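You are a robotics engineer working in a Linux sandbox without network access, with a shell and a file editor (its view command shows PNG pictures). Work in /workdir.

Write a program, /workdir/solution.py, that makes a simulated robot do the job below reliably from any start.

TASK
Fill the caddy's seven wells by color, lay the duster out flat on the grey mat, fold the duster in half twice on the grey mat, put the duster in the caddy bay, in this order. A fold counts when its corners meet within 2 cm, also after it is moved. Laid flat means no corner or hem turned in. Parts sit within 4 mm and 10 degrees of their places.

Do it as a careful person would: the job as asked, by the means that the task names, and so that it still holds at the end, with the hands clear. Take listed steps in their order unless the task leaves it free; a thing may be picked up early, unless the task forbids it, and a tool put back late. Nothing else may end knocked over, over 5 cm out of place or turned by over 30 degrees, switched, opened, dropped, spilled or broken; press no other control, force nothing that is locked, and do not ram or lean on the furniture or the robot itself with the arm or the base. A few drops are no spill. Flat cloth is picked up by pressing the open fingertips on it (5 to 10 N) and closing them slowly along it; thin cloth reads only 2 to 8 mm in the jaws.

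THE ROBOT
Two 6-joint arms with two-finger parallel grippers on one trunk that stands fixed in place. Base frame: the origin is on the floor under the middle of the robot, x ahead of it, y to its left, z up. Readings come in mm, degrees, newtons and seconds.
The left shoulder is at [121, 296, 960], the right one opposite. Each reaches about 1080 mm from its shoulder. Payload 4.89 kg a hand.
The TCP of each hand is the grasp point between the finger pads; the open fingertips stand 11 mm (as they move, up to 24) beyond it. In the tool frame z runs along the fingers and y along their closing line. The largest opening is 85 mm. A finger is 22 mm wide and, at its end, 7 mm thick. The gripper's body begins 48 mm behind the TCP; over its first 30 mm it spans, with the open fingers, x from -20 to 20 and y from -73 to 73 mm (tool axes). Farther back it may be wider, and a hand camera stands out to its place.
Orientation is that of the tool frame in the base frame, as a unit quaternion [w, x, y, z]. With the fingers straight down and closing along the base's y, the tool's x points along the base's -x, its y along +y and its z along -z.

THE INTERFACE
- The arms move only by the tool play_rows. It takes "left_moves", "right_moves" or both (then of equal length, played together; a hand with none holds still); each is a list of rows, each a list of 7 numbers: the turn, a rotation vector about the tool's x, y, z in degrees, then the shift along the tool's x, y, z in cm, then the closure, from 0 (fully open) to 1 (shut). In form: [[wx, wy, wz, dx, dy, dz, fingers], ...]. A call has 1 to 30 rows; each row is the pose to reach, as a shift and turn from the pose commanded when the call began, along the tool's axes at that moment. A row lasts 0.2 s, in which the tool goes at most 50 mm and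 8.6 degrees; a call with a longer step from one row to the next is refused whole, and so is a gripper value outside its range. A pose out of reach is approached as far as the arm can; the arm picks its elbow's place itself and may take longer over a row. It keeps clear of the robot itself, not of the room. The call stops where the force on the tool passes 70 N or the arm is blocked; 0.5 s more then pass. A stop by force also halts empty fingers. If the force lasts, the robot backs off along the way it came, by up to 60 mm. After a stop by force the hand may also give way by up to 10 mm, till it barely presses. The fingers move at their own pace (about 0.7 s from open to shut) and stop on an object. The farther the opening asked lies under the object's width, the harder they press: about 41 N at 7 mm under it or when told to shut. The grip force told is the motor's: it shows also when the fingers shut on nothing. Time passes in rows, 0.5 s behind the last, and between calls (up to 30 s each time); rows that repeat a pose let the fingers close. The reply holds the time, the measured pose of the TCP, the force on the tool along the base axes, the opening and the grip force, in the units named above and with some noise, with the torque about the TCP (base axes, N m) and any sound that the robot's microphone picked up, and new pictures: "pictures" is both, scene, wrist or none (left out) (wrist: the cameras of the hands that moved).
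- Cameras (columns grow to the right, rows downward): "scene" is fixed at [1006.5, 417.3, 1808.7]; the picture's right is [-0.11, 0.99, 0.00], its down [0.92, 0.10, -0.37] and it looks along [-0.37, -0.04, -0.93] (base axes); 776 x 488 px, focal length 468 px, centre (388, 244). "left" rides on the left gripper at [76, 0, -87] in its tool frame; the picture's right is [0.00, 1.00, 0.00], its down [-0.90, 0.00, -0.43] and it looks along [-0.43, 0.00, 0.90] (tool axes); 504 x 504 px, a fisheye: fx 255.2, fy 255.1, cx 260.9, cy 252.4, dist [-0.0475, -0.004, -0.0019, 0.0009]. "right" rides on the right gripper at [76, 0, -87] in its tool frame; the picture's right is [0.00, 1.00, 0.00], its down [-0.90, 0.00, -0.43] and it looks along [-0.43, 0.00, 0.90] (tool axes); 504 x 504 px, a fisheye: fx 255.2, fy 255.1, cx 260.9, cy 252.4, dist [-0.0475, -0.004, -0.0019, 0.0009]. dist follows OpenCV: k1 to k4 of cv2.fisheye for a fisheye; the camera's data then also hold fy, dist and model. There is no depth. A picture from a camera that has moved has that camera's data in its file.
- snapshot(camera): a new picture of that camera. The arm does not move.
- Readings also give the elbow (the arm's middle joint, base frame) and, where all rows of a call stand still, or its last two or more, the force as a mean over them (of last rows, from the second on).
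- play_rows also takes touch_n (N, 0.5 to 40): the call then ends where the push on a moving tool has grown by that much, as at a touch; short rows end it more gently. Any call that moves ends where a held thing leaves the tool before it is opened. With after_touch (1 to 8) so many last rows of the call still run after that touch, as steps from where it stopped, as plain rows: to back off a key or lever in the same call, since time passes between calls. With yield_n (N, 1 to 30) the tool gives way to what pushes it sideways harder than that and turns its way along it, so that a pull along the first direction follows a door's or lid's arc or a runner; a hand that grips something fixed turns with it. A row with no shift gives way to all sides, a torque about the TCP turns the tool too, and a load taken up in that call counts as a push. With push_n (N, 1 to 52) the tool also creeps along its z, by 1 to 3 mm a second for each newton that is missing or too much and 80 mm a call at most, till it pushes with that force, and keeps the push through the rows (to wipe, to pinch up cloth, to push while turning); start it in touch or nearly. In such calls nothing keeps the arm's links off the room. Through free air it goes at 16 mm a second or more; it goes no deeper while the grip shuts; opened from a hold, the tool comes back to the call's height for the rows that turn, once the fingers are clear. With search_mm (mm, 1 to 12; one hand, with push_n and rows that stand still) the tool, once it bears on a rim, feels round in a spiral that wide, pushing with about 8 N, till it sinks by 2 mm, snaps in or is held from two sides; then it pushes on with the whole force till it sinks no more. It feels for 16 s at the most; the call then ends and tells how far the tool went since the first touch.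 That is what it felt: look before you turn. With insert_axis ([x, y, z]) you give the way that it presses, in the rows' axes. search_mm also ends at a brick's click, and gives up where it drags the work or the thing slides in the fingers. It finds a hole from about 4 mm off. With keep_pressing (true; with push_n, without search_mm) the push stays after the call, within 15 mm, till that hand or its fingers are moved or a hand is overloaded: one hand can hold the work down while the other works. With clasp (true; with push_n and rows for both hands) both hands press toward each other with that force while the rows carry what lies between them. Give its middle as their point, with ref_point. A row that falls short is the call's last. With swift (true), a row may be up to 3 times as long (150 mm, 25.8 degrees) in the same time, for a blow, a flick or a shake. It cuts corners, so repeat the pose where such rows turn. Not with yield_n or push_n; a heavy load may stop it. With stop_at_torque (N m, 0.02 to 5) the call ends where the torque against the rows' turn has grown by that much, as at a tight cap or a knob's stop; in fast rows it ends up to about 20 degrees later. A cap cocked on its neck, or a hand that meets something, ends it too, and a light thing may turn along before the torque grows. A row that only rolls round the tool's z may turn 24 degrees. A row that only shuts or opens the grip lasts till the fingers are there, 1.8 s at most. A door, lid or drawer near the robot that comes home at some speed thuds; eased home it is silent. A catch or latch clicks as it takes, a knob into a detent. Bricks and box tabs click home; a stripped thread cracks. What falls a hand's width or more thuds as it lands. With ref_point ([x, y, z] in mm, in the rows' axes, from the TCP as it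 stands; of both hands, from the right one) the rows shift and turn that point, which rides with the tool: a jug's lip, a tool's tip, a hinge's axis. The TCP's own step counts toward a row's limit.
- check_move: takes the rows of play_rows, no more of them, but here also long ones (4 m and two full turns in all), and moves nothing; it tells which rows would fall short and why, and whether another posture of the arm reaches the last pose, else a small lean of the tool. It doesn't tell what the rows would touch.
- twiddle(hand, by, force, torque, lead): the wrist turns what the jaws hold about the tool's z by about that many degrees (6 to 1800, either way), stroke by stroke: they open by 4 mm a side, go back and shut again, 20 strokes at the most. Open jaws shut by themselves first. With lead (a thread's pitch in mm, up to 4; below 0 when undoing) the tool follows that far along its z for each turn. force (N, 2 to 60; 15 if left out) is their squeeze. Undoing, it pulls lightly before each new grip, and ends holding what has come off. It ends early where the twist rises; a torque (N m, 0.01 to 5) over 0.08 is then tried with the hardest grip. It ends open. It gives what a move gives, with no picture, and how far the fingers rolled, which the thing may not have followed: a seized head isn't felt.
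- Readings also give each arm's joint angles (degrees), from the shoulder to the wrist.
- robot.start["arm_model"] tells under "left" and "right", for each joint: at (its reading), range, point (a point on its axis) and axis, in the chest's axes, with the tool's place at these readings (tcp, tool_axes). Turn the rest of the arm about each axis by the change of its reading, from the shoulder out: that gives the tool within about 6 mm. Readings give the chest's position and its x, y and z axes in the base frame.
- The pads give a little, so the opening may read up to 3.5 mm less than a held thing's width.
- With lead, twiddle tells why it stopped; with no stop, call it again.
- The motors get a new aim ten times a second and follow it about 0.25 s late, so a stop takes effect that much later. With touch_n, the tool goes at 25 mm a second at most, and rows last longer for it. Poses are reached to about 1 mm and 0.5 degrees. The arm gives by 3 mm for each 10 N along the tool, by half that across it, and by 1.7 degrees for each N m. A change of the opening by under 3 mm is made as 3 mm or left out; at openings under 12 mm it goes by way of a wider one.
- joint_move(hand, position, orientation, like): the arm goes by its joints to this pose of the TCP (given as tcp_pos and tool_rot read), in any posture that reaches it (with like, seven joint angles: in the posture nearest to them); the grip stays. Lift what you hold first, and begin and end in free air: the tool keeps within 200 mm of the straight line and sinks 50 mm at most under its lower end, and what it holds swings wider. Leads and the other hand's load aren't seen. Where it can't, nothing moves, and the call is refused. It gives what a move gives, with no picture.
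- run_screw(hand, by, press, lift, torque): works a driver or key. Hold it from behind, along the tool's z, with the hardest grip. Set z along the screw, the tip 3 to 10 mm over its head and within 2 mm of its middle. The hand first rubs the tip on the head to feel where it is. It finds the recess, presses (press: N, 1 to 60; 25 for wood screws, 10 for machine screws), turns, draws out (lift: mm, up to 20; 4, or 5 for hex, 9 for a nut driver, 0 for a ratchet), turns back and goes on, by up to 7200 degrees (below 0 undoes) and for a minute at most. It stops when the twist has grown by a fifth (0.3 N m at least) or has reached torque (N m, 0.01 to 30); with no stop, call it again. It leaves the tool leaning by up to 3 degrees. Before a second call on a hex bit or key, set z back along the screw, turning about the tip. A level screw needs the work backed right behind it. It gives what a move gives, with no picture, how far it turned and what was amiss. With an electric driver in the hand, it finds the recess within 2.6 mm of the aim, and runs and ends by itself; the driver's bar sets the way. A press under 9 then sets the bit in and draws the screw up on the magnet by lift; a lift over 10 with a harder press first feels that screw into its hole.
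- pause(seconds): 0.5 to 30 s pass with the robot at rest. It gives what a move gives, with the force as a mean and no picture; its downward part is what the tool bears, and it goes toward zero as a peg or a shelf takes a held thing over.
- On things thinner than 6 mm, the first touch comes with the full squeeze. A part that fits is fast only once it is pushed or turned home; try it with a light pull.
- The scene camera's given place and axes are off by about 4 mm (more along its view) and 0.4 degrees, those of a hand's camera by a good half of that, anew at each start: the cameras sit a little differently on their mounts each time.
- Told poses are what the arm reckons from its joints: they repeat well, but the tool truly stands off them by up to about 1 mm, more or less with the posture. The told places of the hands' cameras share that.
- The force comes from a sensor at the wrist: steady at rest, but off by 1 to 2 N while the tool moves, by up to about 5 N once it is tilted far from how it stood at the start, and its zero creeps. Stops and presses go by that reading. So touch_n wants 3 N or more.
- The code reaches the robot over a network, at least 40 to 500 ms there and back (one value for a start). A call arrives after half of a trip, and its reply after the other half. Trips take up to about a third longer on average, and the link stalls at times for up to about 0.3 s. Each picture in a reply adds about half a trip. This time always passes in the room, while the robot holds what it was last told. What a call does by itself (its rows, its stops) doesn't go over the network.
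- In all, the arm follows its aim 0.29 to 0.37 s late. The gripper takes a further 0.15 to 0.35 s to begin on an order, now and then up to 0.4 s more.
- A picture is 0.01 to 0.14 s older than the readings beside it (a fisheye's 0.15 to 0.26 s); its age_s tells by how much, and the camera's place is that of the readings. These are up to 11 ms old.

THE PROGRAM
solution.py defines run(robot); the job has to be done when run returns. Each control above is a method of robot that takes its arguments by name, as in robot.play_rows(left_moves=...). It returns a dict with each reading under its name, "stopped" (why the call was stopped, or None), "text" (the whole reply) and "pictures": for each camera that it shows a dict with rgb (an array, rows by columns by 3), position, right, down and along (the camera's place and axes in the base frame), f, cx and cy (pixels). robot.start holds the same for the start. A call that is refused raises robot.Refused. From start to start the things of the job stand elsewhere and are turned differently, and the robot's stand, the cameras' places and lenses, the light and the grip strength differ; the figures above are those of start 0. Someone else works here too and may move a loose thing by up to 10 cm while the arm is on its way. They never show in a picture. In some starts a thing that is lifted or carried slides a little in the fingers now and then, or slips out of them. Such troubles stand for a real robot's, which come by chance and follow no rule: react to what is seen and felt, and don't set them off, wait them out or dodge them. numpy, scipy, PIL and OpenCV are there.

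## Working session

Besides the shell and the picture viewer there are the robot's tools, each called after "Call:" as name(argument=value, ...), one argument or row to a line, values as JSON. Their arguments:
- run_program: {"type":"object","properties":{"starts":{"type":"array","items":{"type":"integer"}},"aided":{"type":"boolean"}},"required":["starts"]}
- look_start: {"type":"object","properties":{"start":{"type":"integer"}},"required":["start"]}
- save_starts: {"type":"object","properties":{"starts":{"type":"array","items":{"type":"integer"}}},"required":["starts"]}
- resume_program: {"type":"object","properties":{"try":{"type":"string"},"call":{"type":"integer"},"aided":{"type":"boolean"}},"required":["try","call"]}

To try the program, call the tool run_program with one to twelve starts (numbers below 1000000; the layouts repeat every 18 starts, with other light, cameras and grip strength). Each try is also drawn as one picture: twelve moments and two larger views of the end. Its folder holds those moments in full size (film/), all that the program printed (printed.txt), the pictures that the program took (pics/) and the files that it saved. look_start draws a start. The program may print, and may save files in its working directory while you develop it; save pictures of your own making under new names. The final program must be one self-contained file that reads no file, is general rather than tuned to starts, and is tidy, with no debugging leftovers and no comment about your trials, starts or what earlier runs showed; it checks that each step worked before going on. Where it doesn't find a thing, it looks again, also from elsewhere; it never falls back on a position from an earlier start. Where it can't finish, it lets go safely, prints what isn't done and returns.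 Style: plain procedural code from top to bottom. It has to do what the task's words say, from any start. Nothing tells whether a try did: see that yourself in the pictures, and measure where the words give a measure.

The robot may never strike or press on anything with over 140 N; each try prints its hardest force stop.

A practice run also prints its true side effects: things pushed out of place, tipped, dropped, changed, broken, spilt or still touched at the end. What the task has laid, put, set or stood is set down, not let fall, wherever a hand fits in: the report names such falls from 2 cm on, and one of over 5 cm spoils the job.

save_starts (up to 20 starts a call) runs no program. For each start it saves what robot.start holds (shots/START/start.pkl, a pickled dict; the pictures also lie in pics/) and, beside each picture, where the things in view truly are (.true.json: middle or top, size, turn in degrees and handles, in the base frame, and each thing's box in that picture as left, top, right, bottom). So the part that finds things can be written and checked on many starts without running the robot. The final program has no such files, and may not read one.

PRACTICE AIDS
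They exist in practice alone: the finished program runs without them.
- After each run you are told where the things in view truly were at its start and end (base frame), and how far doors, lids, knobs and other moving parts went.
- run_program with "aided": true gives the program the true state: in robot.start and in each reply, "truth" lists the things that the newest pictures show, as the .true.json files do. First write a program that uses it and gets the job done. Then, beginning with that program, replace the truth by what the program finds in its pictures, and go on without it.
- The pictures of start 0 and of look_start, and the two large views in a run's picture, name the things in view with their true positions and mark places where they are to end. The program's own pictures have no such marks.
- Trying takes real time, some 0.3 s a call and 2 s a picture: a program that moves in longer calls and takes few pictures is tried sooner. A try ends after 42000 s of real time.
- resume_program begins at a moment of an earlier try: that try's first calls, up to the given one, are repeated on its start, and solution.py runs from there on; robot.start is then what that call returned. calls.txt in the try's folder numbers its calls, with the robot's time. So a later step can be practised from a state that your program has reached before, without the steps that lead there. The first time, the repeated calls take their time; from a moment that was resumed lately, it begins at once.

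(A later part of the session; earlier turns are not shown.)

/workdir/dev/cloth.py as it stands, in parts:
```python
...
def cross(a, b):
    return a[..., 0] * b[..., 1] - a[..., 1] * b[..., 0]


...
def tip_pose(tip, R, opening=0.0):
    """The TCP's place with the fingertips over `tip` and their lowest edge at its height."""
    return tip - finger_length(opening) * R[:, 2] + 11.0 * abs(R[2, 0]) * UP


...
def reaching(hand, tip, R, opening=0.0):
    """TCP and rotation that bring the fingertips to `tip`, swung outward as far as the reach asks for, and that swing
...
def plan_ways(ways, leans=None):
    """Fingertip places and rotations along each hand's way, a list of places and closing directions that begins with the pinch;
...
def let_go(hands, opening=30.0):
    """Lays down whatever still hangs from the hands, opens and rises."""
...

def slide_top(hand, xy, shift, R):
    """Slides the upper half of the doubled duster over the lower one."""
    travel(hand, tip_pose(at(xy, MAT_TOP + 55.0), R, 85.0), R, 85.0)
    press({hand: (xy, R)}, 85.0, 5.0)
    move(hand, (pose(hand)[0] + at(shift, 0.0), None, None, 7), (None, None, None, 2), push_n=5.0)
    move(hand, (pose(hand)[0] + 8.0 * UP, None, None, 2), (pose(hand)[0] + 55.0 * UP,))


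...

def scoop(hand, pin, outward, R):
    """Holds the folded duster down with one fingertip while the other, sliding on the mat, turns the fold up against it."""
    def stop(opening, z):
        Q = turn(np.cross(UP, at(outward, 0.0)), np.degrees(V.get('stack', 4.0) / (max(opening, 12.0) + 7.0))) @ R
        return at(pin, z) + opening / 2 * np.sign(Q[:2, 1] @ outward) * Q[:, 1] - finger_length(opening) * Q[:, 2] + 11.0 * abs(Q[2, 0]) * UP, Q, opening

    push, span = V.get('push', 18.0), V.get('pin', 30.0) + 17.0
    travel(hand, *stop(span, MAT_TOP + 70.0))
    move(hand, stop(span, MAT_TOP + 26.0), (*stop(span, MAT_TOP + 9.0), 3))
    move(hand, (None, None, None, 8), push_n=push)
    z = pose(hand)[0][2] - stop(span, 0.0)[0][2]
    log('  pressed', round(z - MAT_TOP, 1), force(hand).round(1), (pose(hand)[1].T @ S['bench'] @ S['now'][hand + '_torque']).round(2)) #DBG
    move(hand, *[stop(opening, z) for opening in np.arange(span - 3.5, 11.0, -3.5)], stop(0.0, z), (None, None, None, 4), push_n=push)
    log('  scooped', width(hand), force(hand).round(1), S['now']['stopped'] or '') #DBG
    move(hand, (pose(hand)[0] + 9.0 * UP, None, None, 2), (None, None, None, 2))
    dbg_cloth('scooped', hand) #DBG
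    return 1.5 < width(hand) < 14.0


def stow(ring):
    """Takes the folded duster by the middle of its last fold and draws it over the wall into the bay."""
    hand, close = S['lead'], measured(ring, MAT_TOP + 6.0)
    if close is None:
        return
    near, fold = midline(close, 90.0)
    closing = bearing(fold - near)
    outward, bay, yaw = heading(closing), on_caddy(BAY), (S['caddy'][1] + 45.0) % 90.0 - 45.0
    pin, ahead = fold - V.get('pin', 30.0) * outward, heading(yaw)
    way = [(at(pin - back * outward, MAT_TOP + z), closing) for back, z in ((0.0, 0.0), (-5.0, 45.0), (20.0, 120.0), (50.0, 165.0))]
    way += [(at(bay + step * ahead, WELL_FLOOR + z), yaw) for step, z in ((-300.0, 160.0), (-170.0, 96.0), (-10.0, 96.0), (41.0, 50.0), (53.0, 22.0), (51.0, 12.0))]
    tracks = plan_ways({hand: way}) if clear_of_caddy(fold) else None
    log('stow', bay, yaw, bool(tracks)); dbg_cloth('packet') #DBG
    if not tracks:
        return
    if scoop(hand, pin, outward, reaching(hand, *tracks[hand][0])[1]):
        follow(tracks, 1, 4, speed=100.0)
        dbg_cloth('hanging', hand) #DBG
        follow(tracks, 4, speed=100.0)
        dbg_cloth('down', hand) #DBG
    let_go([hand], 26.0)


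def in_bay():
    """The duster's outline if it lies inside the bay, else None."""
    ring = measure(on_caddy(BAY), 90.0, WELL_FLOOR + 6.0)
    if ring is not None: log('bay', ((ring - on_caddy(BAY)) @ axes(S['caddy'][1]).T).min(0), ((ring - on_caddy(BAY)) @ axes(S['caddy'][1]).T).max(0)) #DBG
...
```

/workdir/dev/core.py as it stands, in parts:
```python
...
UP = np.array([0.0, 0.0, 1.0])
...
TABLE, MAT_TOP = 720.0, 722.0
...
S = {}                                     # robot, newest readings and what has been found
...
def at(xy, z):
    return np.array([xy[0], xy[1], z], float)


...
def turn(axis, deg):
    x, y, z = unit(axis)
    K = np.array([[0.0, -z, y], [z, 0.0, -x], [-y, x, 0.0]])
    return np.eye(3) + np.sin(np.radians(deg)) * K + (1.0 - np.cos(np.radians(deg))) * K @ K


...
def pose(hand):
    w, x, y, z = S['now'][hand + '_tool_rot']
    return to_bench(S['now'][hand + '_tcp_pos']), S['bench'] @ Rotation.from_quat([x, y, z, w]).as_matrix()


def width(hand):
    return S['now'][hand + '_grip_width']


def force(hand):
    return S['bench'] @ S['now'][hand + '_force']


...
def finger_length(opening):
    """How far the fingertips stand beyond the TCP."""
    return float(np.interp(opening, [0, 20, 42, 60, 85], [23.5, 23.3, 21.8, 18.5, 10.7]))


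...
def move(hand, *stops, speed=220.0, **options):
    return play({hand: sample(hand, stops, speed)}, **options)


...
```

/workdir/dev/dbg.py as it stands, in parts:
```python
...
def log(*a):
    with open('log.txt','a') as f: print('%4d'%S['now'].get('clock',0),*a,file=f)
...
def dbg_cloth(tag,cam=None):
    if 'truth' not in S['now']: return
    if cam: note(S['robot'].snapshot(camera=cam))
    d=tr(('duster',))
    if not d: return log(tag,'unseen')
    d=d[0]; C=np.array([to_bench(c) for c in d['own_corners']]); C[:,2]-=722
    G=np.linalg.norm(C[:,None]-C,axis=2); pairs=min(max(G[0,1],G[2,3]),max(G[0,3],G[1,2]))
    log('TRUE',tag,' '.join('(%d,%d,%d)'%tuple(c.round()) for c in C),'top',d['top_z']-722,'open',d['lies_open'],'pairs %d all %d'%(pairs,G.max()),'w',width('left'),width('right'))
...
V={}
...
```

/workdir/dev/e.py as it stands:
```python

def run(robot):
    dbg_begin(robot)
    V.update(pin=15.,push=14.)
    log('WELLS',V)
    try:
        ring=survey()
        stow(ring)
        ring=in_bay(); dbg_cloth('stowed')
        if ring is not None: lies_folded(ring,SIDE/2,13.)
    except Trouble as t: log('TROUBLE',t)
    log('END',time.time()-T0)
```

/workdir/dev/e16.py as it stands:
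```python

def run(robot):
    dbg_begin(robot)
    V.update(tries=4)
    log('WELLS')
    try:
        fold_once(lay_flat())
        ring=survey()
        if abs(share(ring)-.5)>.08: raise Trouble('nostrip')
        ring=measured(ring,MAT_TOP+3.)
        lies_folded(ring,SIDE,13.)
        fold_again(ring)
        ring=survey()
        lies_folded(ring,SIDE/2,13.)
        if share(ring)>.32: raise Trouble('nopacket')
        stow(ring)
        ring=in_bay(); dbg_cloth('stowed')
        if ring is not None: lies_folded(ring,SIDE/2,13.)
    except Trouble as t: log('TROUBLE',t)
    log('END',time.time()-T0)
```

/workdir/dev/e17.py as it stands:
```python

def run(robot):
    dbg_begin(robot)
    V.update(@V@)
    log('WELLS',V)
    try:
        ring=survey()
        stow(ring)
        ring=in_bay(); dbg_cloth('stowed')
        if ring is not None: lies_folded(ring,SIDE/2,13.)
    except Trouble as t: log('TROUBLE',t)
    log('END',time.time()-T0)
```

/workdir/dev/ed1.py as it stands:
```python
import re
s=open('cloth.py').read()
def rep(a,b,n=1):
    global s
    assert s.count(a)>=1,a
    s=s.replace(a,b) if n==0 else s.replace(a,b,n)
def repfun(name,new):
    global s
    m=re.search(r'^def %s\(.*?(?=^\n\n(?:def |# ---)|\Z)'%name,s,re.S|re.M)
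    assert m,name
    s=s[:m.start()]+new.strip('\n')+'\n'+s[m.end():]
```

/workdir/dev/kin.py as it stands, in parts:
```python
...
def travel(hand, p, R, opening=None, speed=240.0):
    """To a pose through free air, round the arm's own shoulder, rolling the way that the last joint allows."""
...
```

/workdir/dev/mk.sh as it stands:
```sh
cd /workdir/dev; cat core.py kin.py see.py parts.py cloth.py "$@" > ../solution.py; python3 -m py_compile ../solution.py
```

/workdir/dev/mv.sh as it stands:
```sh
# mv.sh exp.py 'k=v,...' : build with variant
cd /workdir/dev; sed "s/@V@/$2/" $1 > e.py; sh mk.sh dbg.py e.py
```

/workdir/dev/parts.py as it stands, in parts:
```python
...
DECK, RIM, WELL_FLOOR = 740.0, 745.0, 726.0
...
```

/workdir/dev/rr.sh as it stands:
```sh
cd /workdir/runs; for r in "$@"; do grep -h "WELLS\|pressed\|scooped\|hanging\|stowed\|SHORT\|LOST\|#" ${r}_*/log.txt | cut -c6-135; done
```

```bash
cd /workdir/dev; sh rr.sh 120 121 122 123
```

```text
WELLS {'pin': 46.0, 'push': 14.0}
  pressed 3.1 [ 2.   1.8 13.5] [ 0.26  0.21 -0.  ]
  scooped 10.3 [ 0.2 10.  12.3] 
TRUE scooped (-17,-219,3) (-11,-209,3) (-20,-205,10) (-21,-212,1) top 24.0 open 0.23 pairs 11 all 15 w 16.3 9.5
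TRUE hanging (8,-136,13) (12,-137,43) (4,-142,53) (15,-121,16) top 184.0 open 0.09 pairs 16 all 43 w 16.3 8.7
TRUE stowed (428,-42,9) (456,-46,7) (458,-37,14) (431,-40,6) top 21.0 open 0.29 pairs 11 all 30 w 16.3 0.0
WELLS {'pin': 46.0, 'push': 14.0}
  pressed 2.2 [ 1.5  1.5 13.4] [ 0.25 -0.01 -0.  ]
  scooped 9.2 [ 3.1  9.  13.3] 
TRUE scooped (-36,-199,2) (-26,-214,3) (-24,-219,1) (-32,-211,1) top 24.0 open 0.23 pairs 12 all 23 w 15.9 8.1
TRUE hanging (-30,-155,62) (-18,-147,44) (-8,-136,21) (-2,-121,19) top 185.0 open 0.09 pairs 23 all 61 w 15.9 7.6
TRUE stowed (469,-30,6) (454,-41,8) (431,-40,5) (436,-36,5) top 25.0 open 0.28 pairs 18 all 39 w 15.9 0.0
WELLS {'pin': 15.0, 'push': 14.0}
  pressed 4.2 [-0.6  1.4 13.1] [-0.01  0.12  0.01]
  scooped 0.0 [-1.2  7.1 12.2] 
TRUE scooped (-14,-207,3) (-9,-202,3) (-20,-199,10) (-19,-204,2) top 20.0 open 0.27 pairs 9 all 13 w 16.3 0.0
TRUE stowed (-14,-207,3) (-9,-202,4) (-20,-198,10) (-19,-204,2) top 16.0 open 0.27 pairs 10 all 13 w 16.3 0.0
WELLS {'pin': 15.0, 'push': 14.0}
  pressed 3.1 [ 0.7  0.9 14.3] [0.15 0.06 0.02]
  scooped 0.0 [ 1.6  6.4 12.5] 
TRUE scooped (-34,-200,2) (-26,-206,2) (-23,-209,1) (-30,-203,1) top 23.0 open 0.26 pairs 5 all 14 w 15.9 0.0
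TRUE stowed (-36,-203,2) (-28,-210,2) (-24,-210,1) (-30,-203,1) top 23.0 open 0.27 pairs 6 all 13 w 15.9 0.0
```

```bash
cd /workdir/dev; python3 - <<'EOF'
exec(open('ed1.py').read())
repfun('scoop','''def scoop(hand, pin, outward, R):
    """Holds the folded duster down with one fingertip while the other, sliding on the mat, turns the fold up against it."""
    def stop(opening, z, back=0.0):
        Q = turn(np.cross(UP, at(outward, 0.0)), np.degrees(V.get('stack', 4.0) / (max(opening, 12.0) + 7.0))) @ R
        return at(pin - back * outward, z) + opening / 2 * np.sign(Q[:2, 1] @ outward) * Q[:, 1] - finger_length(opening) * Q[:, 2] + 11.0 * abs(Q[2, 0]) * UP, Q, opening

    push, span, pre = V.get('push', 18.0), V.get('pin', 30.0) + 17.0, V.get('pre', 0.0)
    span += pre / 2
    travel(hand, *stop(span, MAT_TOP + 70.0))
    move(hand, stop(span, MAT_TOP + 26.0), (*stop(span, MAT_TOP + 9.0), 3))
    if pre:
        move(hand, (pose(hand)[0], turn(np.cross(UP, at(outward, 0.0)), -3.0) @ pose(hand)[1], None, 1), (None, None, None, 7), push_n=5.0)
        move(hand, (pose(hand)[0] - at(pre * outward, 0.0), None, None, 7), (None, None, None, 2), push_n=5.0)
        dbg_cloth('# slid', hand) #DBG
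        pin = pin - pre * outward
        move(hand, (*stop(span, MAT_TOP + 4.0), 1), (None, None, None, 5), push_n=push)
    else:
        move(hand, (None, None, None, 8), push_n=push)
    z = pose(hand)[0][2] - stop(span, 0.0)[0][2]
    log('  pressed', round(z - MAT_TOP, 1), force(hand).round(1), (pose(hand)[1].T @ S['bench'] @ S['now'][hand + '_torque']).round(2)) #DBG
    move(hand, *[stop(opening, z) for opening in np.arange(span - 3.5, 11.0, -3.5)], stop(0.0, z), (None, None, None, 4), push_n=push)
    log('  scooped', width(hand), force(hand).round(1), S['now']['stopped'] or '') #DBG
    move(hand, (pose(hand)[0] + 9.0 * UP, None, None, 2), (None, None, None, 2))
    dbg_cloth('scooped', hand) #DBG
    return 1.5 < width(hand) < 14.0
''')
rep('''    let_go([hand], 26.0)
''','''    let_go([hand], 26.0)
    if V.get('post'):
        dbg_cloth('# released', hand) #DBG
        tracks = plan_ways({hand: [(at(bay + step * ahead, WELL_FLOOR), yaw + 90.0) for step in (-5.0, -40.0)]})
        slide_top(hand, at(bay - 5.0 * ahead, WELL_FLOOR), -V['post'] * ahead, reaching(hand, *tracks[hand][0])[1])
''')
repfun('slide_top','''def slide_top(hand, spot, shift, R):
    """Slides the upper half of the folded duster over the lower one."""
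    travel(hand, tip_pose(spot + 55.0 * UP, R, 85.0), R, 85.0)
    move(hand, (tip_pose(spot + 22.0 * UP, R, 85.0), R, 85.0, 2), (tip_pose(spot + 9.0 * UP, R, 85.0), R, 85.0, 3))
    move(hand, (None, None, None, 7), push_n=5.0)
    move(hand, (pose(hand)[0] + at(shift, 0.0), None, None, 7), (None, None, None, 2), push_n=5.0)
    move(hand, (pose(hand)[0] + 8.0 * UP, None, None, 2), (pose(hand)[0] + 55.0 * UP,))
''')
open('cloth.py','w').write(s)
EOF
sh mv.sh e17.py 'pin=30.,push=16.,post=25.'
```

```text
(no output)
```

Call:
resume_program(
  try="116_start133",
  call=114,
  aided=true,
)

```text
start 133: the program ran to its end; ended at 370 s after 30 calls; force stops 0; side effects: none; picture: runs/124_start133/film.png
truly, at the start (base frame, mm): paint pot middle [1065.0, -389.0, 746.0], turned -119.0 degrees; paint pot middle [873.0, -339.0, 746.0], turned -111.0 degrees; paint pot middle [923.0, -250.0, 746.0], turned -110.0 degrees; wax stick middle [970.0, -359.0, 745.0], turned -23.0 degrees; wax stick middle [861.0, -268.0, 745.0], turned -41.0 degrees; wax stick middle [998.0, -273.0, 745.0], turned -60.0 degrees; wax stick middle [943.0, -404.0, 745.0], turned -59.0 degrees; duster middle [674.0, -317.0, 735.0], its own corners [[637.0, -254.0, 721.0], [563.0, -313.0, 721.0], [805.0, -355.0, 721.0], [771.0, -225.0, 726.0]], 34% lying open; grey mat top [798.0, -25.0, 722.0], turned -90.0 degrees; caddy bay top [686.0, -533.0, 726.0], turned -90.0 degrees; touch-up caddy middle [748.0, -533.0, 738.0], turned -90.0 degrees; work shorts middle [768.0, 330.0, 746.0], its own corners (two of the hem, then the upper outer ends) [[845.0, 302.0, 721.0], [668.0, 294.0, 721.0], [779.0, 334.0, 741.0], [789.0, 305.0, 748.0]], the middle of its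 top edge [840.0, 289.0, 744.0], 21% lying open
truly, at the end (base frame, mm): paint pot middle [1065.0, -389.0, 746.0], turned -119.0 degrees; paint pot middle [873.0, -339.0, 746.0], turned -111.0 degrees; paint pot middle [923.0, -250.0, 746.0], turned -110.0 degrees; wax stick middle [970.0, -359.0, 745.0], turned -23.0 degrees; wax stick middle [861.0, -268.0, 745.0], turned -41.0 degrees; wax stick middle [998.0, -273.0, 745.0], turned -60.0 degrees; wax stick middle [943.0, -404.0, 745.0], turned -59.0 degrees; duster middle [690.0, -507.0, 730.0], its own corners [[762.0, -450.0, 737.0], [756.0, -448.0, 740.0], [755.0, -440.0, 728.0], [757.0, -440.0, 726.0]], 26% lying open; grey mat top [798.0, -25.0, 722.0], turned -90.0 degrees; caddy bay top [686.0, -533.0, 726.0], turned -90.0 degrees
```

```bash
cd /workdir/dev; sh mv.sh e17.py 'pin=20.,push=16.,pre=25.'
```

```text
(no output)
```

Call:
resume_program(
  try="116_start133",
  call=114,
  aided=true,
)

```text
start 133: the program ran to its end; ended at 368 s after 27 calls; force stops 0; side effects: none; picture: runs/125_start133/film.png
truly, at the start (base frame, mm): paint pot middle [1065.0, -389.0, 746.0], turned -119.0 degrees; paint pot middle [873.0, -339.0, 746.0], turned -111.0 degrees; paint pot middle [923.0, -250.0, 746.0], turned -110.0 degrees; wax stick middle [970.0, -359.0, 745.0], turned -23.0 degrees; wax stick middle [861.0, -268.0, 745.0], turned -41.0 degrees; wax stick middle [998.0, -273.0, 745.0], turned -60.0 degrees; wax stick middle [943.0, -404.0, 745.0], turned -59.0 degrees; duster middle [674.0, -317.0, 735.0], its own corners [[637.0, -254.0, 721.0], [563.0, -313.0, 721.0], [805.0, -355.0, 721.0], [771.0, -225.0, 726.0]], 34% lying open; grey mat top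 [798.0, -25.0, 722.0], turned -90.0 degrees; caddy bay top [686.0, -533.0, 726.0], turned -90.0 degrees; touch-up caddy middle [748.0, -533.0, 738.0], turned -90.0 degrees; work shorts middle [768.0, 330.0, 746.0], its own corners (two of the hem, then the upper outer ends) [[845.0, 302.0, 721.0], [668.0, 294.0, 721.0], [779.0, 334.0, 741.0], [789.0, 305.0, 748.0]], the middle of its top edge [840.0, 289.0, 744.0], 21% lying open
truly, at the end (base frame, mm): paint pot middle [1065.0, -389.0, 746.0], turned -119.0 degrees; paint pot middle [873.0, -339.0, 746.0], turned -111.0 degrees; paint pot middle [923.0, -250.0, 746.0], turned -110.0 degrees; wax stick middle [970.0, -359.0, 745.0], turned -23.0 degrees; wax stick middle [861.0, -268.0, 745.0], turned -41.0 degrees; wax stick middle [998.0, -273.0, 745.0], turned -60.0 degrees; wax stick middle [943.0, -404.0, 745.0], turned -59.0 degrees; duster middle [683.0, -466.0, 744.0], its own corners [[770.0, -440.0, 753.0], [655.0, -351.0, 736.0], [639.0, -353.0, 721.0], [770.0, -440.0, 747.0]], 31% lying open; grey mat top [798.0, -25.0, 722.0], turned -90.0 degrees; caddy bay top [686.0, -533.0, 726.0], turned -90.0 degrees
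```

```bash
cd /workdir/dev; sh rr.sh 124 125
```

```text
WELLS {'pin': 30.0, 'push': 16.0, 'post': 25.0}
  pressed 2.2 [-0.2  2.8 15.5] [0.32 0.1  0.01]
  scooped 4.1 [ 1.9 11.3 13.7] 
TRUE scooped (-28,-202,4) (-24,-202,3) (-23,-209,2) (-31,-203,1) top 20.0 open 0.23 pairs 7 all 10 w 15.9 3.5
TRUE hanging (-27,-140,45) (-8,-133,35) (4,-129,8) (0,-119,12) top 178.0 open 0.07 pairs 22 all 49 w 15.9 3.5
TRUE # released (448,-35,7) (443,-42,7) (417,-43,5) (424,-41,5) top 21.0 open 0.28 pairs 8 all 32 w 15.9 25.9
TRUE stowed (425,-36,15) (423,-42,18) (415,-43,6) (415,-41,4) top 25.0 open 0.26 pairs 6 all 16 w 15.9 0.0
WELLS {'pin': 20.0, 'push': 16.0, 'pre': 25.0}
TRUE # slid (-31,-212,2) (-27,-210,2) (-23,-209,1) (-30,-203,1) top 19.0 open 0.25 pairs 9 all 9 w 15.9 50.5
  pressed 2.9 [ 2.1  4.7 14.2] [ 0.46 -0.01 -0.03]
  scooped 1.9 [-0.6  8.2 14.7] 
TRUE scooped (-33,-229,0) (-29,-227,0) (-25,-227,-1) (-33,-217,1) top 20.0 open 0.24 pairs 12 all 12 w 15.9 1.6
TRUE hanging (-16,-185,29) (-2,-175,2) (1,-176,1) (-26,-147,35) top 180.0 open 0.12 pairs 39 all 52 w 15.9 1.6
TRUE stowed (415,-28,31) (326,-143,14) (328,-159,-1) (415,-28,25) top 59.0 open 0.31 pairs 22 all 160 w 15.9 0.0
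```

```bash
cd /workdir/dev && ls && wc -l core.py kin.py see.py parts.py cloth.py main.py dbg.py e16.py e17.py && cat core.py
```

```text
aid.py
cloth.py
core.py
dbg.py
e.py
e1.py
e10.py
e11.py
e12.py
e13.py
e14.py
e15.py
e16.py
e17.py
e2.py
e3.py
e4.py
e5.py
e6.py
e7.py
e8.py
e9.py
ed1.py
edge.py
kin.py
last.py
lc.sh
lib.py
ls.sh
main.py
mk.sh
mv.sh
old
old_cloth_1.txt
old_cloth_2.txt
old_cloth_3.txt
old_cloth_4.txt
old_cloth_5.txt
old_cloth_6.txt
old_cloth_7.txt
old_cloth_8.txt
old_edge_1.txt
parts.py
pv.py
rr.sh
sc.py
see.py
show.py
st.py
sv.py
t1.py
t10.py
t11.py
t12.py
t13.py
t14.py
t15.py
t16.py
t17.py
t18.py
t19.py
t2.py
t20.py
t3.py
t3b.py
t3c.py
t4.py
t5.py
t6.py
t7.py
t8.py
t9.py
t_det.py
util.py
v.py
wr.py
wv.py
  156 core.py
   95 kin.py
  130 see.py
  426 parts.py
  704 cloth.py
   61 main.py
   45 dbg.py
   20 e16.py
   12 e17.py
 1649 total
import itertools

import cv2
import numpy as np
from scipy import ndimage
from scipy.optimize import least_squares, linear_sum_assignment
from scipy.spatial.transform import Rotation

HANDS = ('left', 'right')
UP = np.array([0.0, 0.0, 1.0])
LENS = np.array([76.0, 0.0, -87.0])        # hand camera, tool frame
TABLE, MAT_TOP = 720.0, 722.0
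MAT_HALF = np.array([200.0, 220.0])
WALLS = np.array([715.0, 345.0])           # at the bench's end and behind it, from the mat's middle
ARM_RADIUS = 65.0
HAND_BULK = np.array([[85.0, 0.0, -92.0], [0.0, 62.0, -58.0], [0.0, -62.0, -58.0]])

S = {}                                     # robot, newest readings and what has been found


class Trouble(Exception):
    """A step that can't be finished."""


# ---------------------------------------------------------------- geometry

def unit(v):
    v = np.asarray(v, float)
    return v / (np.linalg.norm(v) + 1e-12)


def dist(a, b):
    return np.linalg.norm(np.asarray(a)[..., :2] - np.asarray(b)[..., :2], axis=-1)


def at(xy, z):
    return np.array([xy[0], xy[1], z], float)


def heading(deg):
    return np.array([np.cos(np.radians(deg)), np.sin(np.radians(deg))])


def bearing(v):
    return float(np.degrees(np.arctan2(v[1], v[0])))


def wrap(deg):
    return (deg + 180.0) % 360.0 - 180.0


def axes(deg):
    """Rows: the x and y directions of a frame turned by `deg`."""
    return np.array([heading(deg), heading(deg + 90.0)])


def turn(axis, deg):
    x, y, z = unit(axis)
    K = np.array([[0.0, -z, y], [z, 0.0, -x], [-y, x, 0.0]])
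    return np.eye(3) + np.sin(np.radians(deg)) * K + (1.0 - np.cos(np.radians(deg))) * K @ K


def tool_rot(yaw, tilt=0.0):
    """Fingers down, camera behind them as seen along `yaw`, fingertips swung forward by `tilt`."""
    return turn(UP, yaw) @ turn([0, 1, 0], 180.0 - tilt)


def reach_rot(yaw, tilt):
    """Fingertips swung toward `yaw` by `tilt`, with the camera above them."""
    return tool_rot(yaw + 180.0, -tilt)


# ---------------------------------------------------------------- readings and moves, in the bench's frame

def to_bench(p):
    return S['bench'] @ (np.asarray(p, float) - S['origin'])


def note(reply):
    S['now'].update({k: v for k, v in reply.items() if k != 'pictures'})
    return reply


def pose(hand):
    w, x, y, z = S['now'][hand + '_tool_rot']
    return to_bench(S['now'][hand + '_tcp_pos']), S['bench'] @ Rotation.from_quat([x, y, z, w]).as_matrix()


def width(hand):
    return S['now'][hand + '_grip_width']


def force(hand):
    return S['bench'] @ S['now'][hand + '_force']


def closure(opening):
    return float(np.clip(1.0 - opening / 85.0, 0.0, 1.0))


def finger_length(opening):
    """How far the fingertips stand beyond the TCP."""
    return float(np.interp(opening, [0, 20, 42, 60, 85], [23.5, 23.3, 21.8, 18.5, 10.7]))


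def sample(hand, stops, speed):
    """Poses and openings, one for each row, along straight legs through `stops` (place, rotation, opening, rows)."""
    p, R = pose(hand)
    w = S['opening'][hand]
    rows = []
    for stop in stops:
        q, Q, v, n = (old if new is None else new for old, new in zip((p, R, w, 1), (*stop, None, None, None)))
        spin = Rotation.from_matrix(R.T @ Q).as_rotvec()
        n = int(np.ceil(max(n, np.linalg.norm(q - p) / (0.2 * speed), np.degrees(np.linalg.norm(spin)) / 8.0)))
        rows += [(p + t * (q - p), R @ Rotation.from_rotvec(t * spin).as_matrix(), w + t * (v - w)) for t in np.arange(1, n + 1) / n]
        p, R, w = q, Q, v
    return rows


def play(tracks, **options):
    """Plays the rows of one or both hands; tells whether they all ran."""
    n = max(len(track) for track in tracks.values())
    for first in range(0, n, 30):
        moves = {}
        for hand, track in tracks.items():
            p, R = pose(hand)
            rows = (track + [track[-1]] * n)[first:min(first + 30, n)]
            moves[hand + '_moves'] = [[*np.degrees(Rotation.from_matrix(R.T @ Q).as_rotvec()).tolist(), *(R.T @ (q - p) / 10).tolist(), closure(w)]
                                      for q, Q, w in rows]
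            S['opening'][hand] = rows[-1][2]
        reply = note(S['robot'].play_rows(**moves, **options))
        if reply['stopped'] or 'short by' in reply['text']:
            if not options: log('SHORT', (reply['stopped'] or '')[:70], [l[-130:] for l in reply['text'].split('\n') if 'short by' in l]) #DBG
            return False
    return True


def move(hand, *stops, speed=220.0, **options):
    return play({hand: sample(hand, stops, speed)}, **options)


def placed(pic):
    """A picture with its camera's place and axes in the bench's frame."""
    return {**pic, 'position': to_bench(pic['position']), **{k: S['bench'] @ pic[k] for k in ('right', 'down', 'along')}}


def snap(camera):
    pic = placed(note(S['robot'].snapshot(camera=camera))['pictures'][camera])
    pic['position'] = pic['position'] + S['lens_shift'][camera] @ [pic['right'], pic['down'], pic['along']]
    return pic


def begin(robot):
    S.update(robot=robot, now=dict(robot.start), origin=np.zeros(3), bench=np.eye(3), arms=read_arms(robot.start))
    S['opening'] = {hand: width(hand) for hand in HANDS}
    S['lens_shift'] = {camera: np.zeros(3) for camera in (*HANDS, 'scene')}
```

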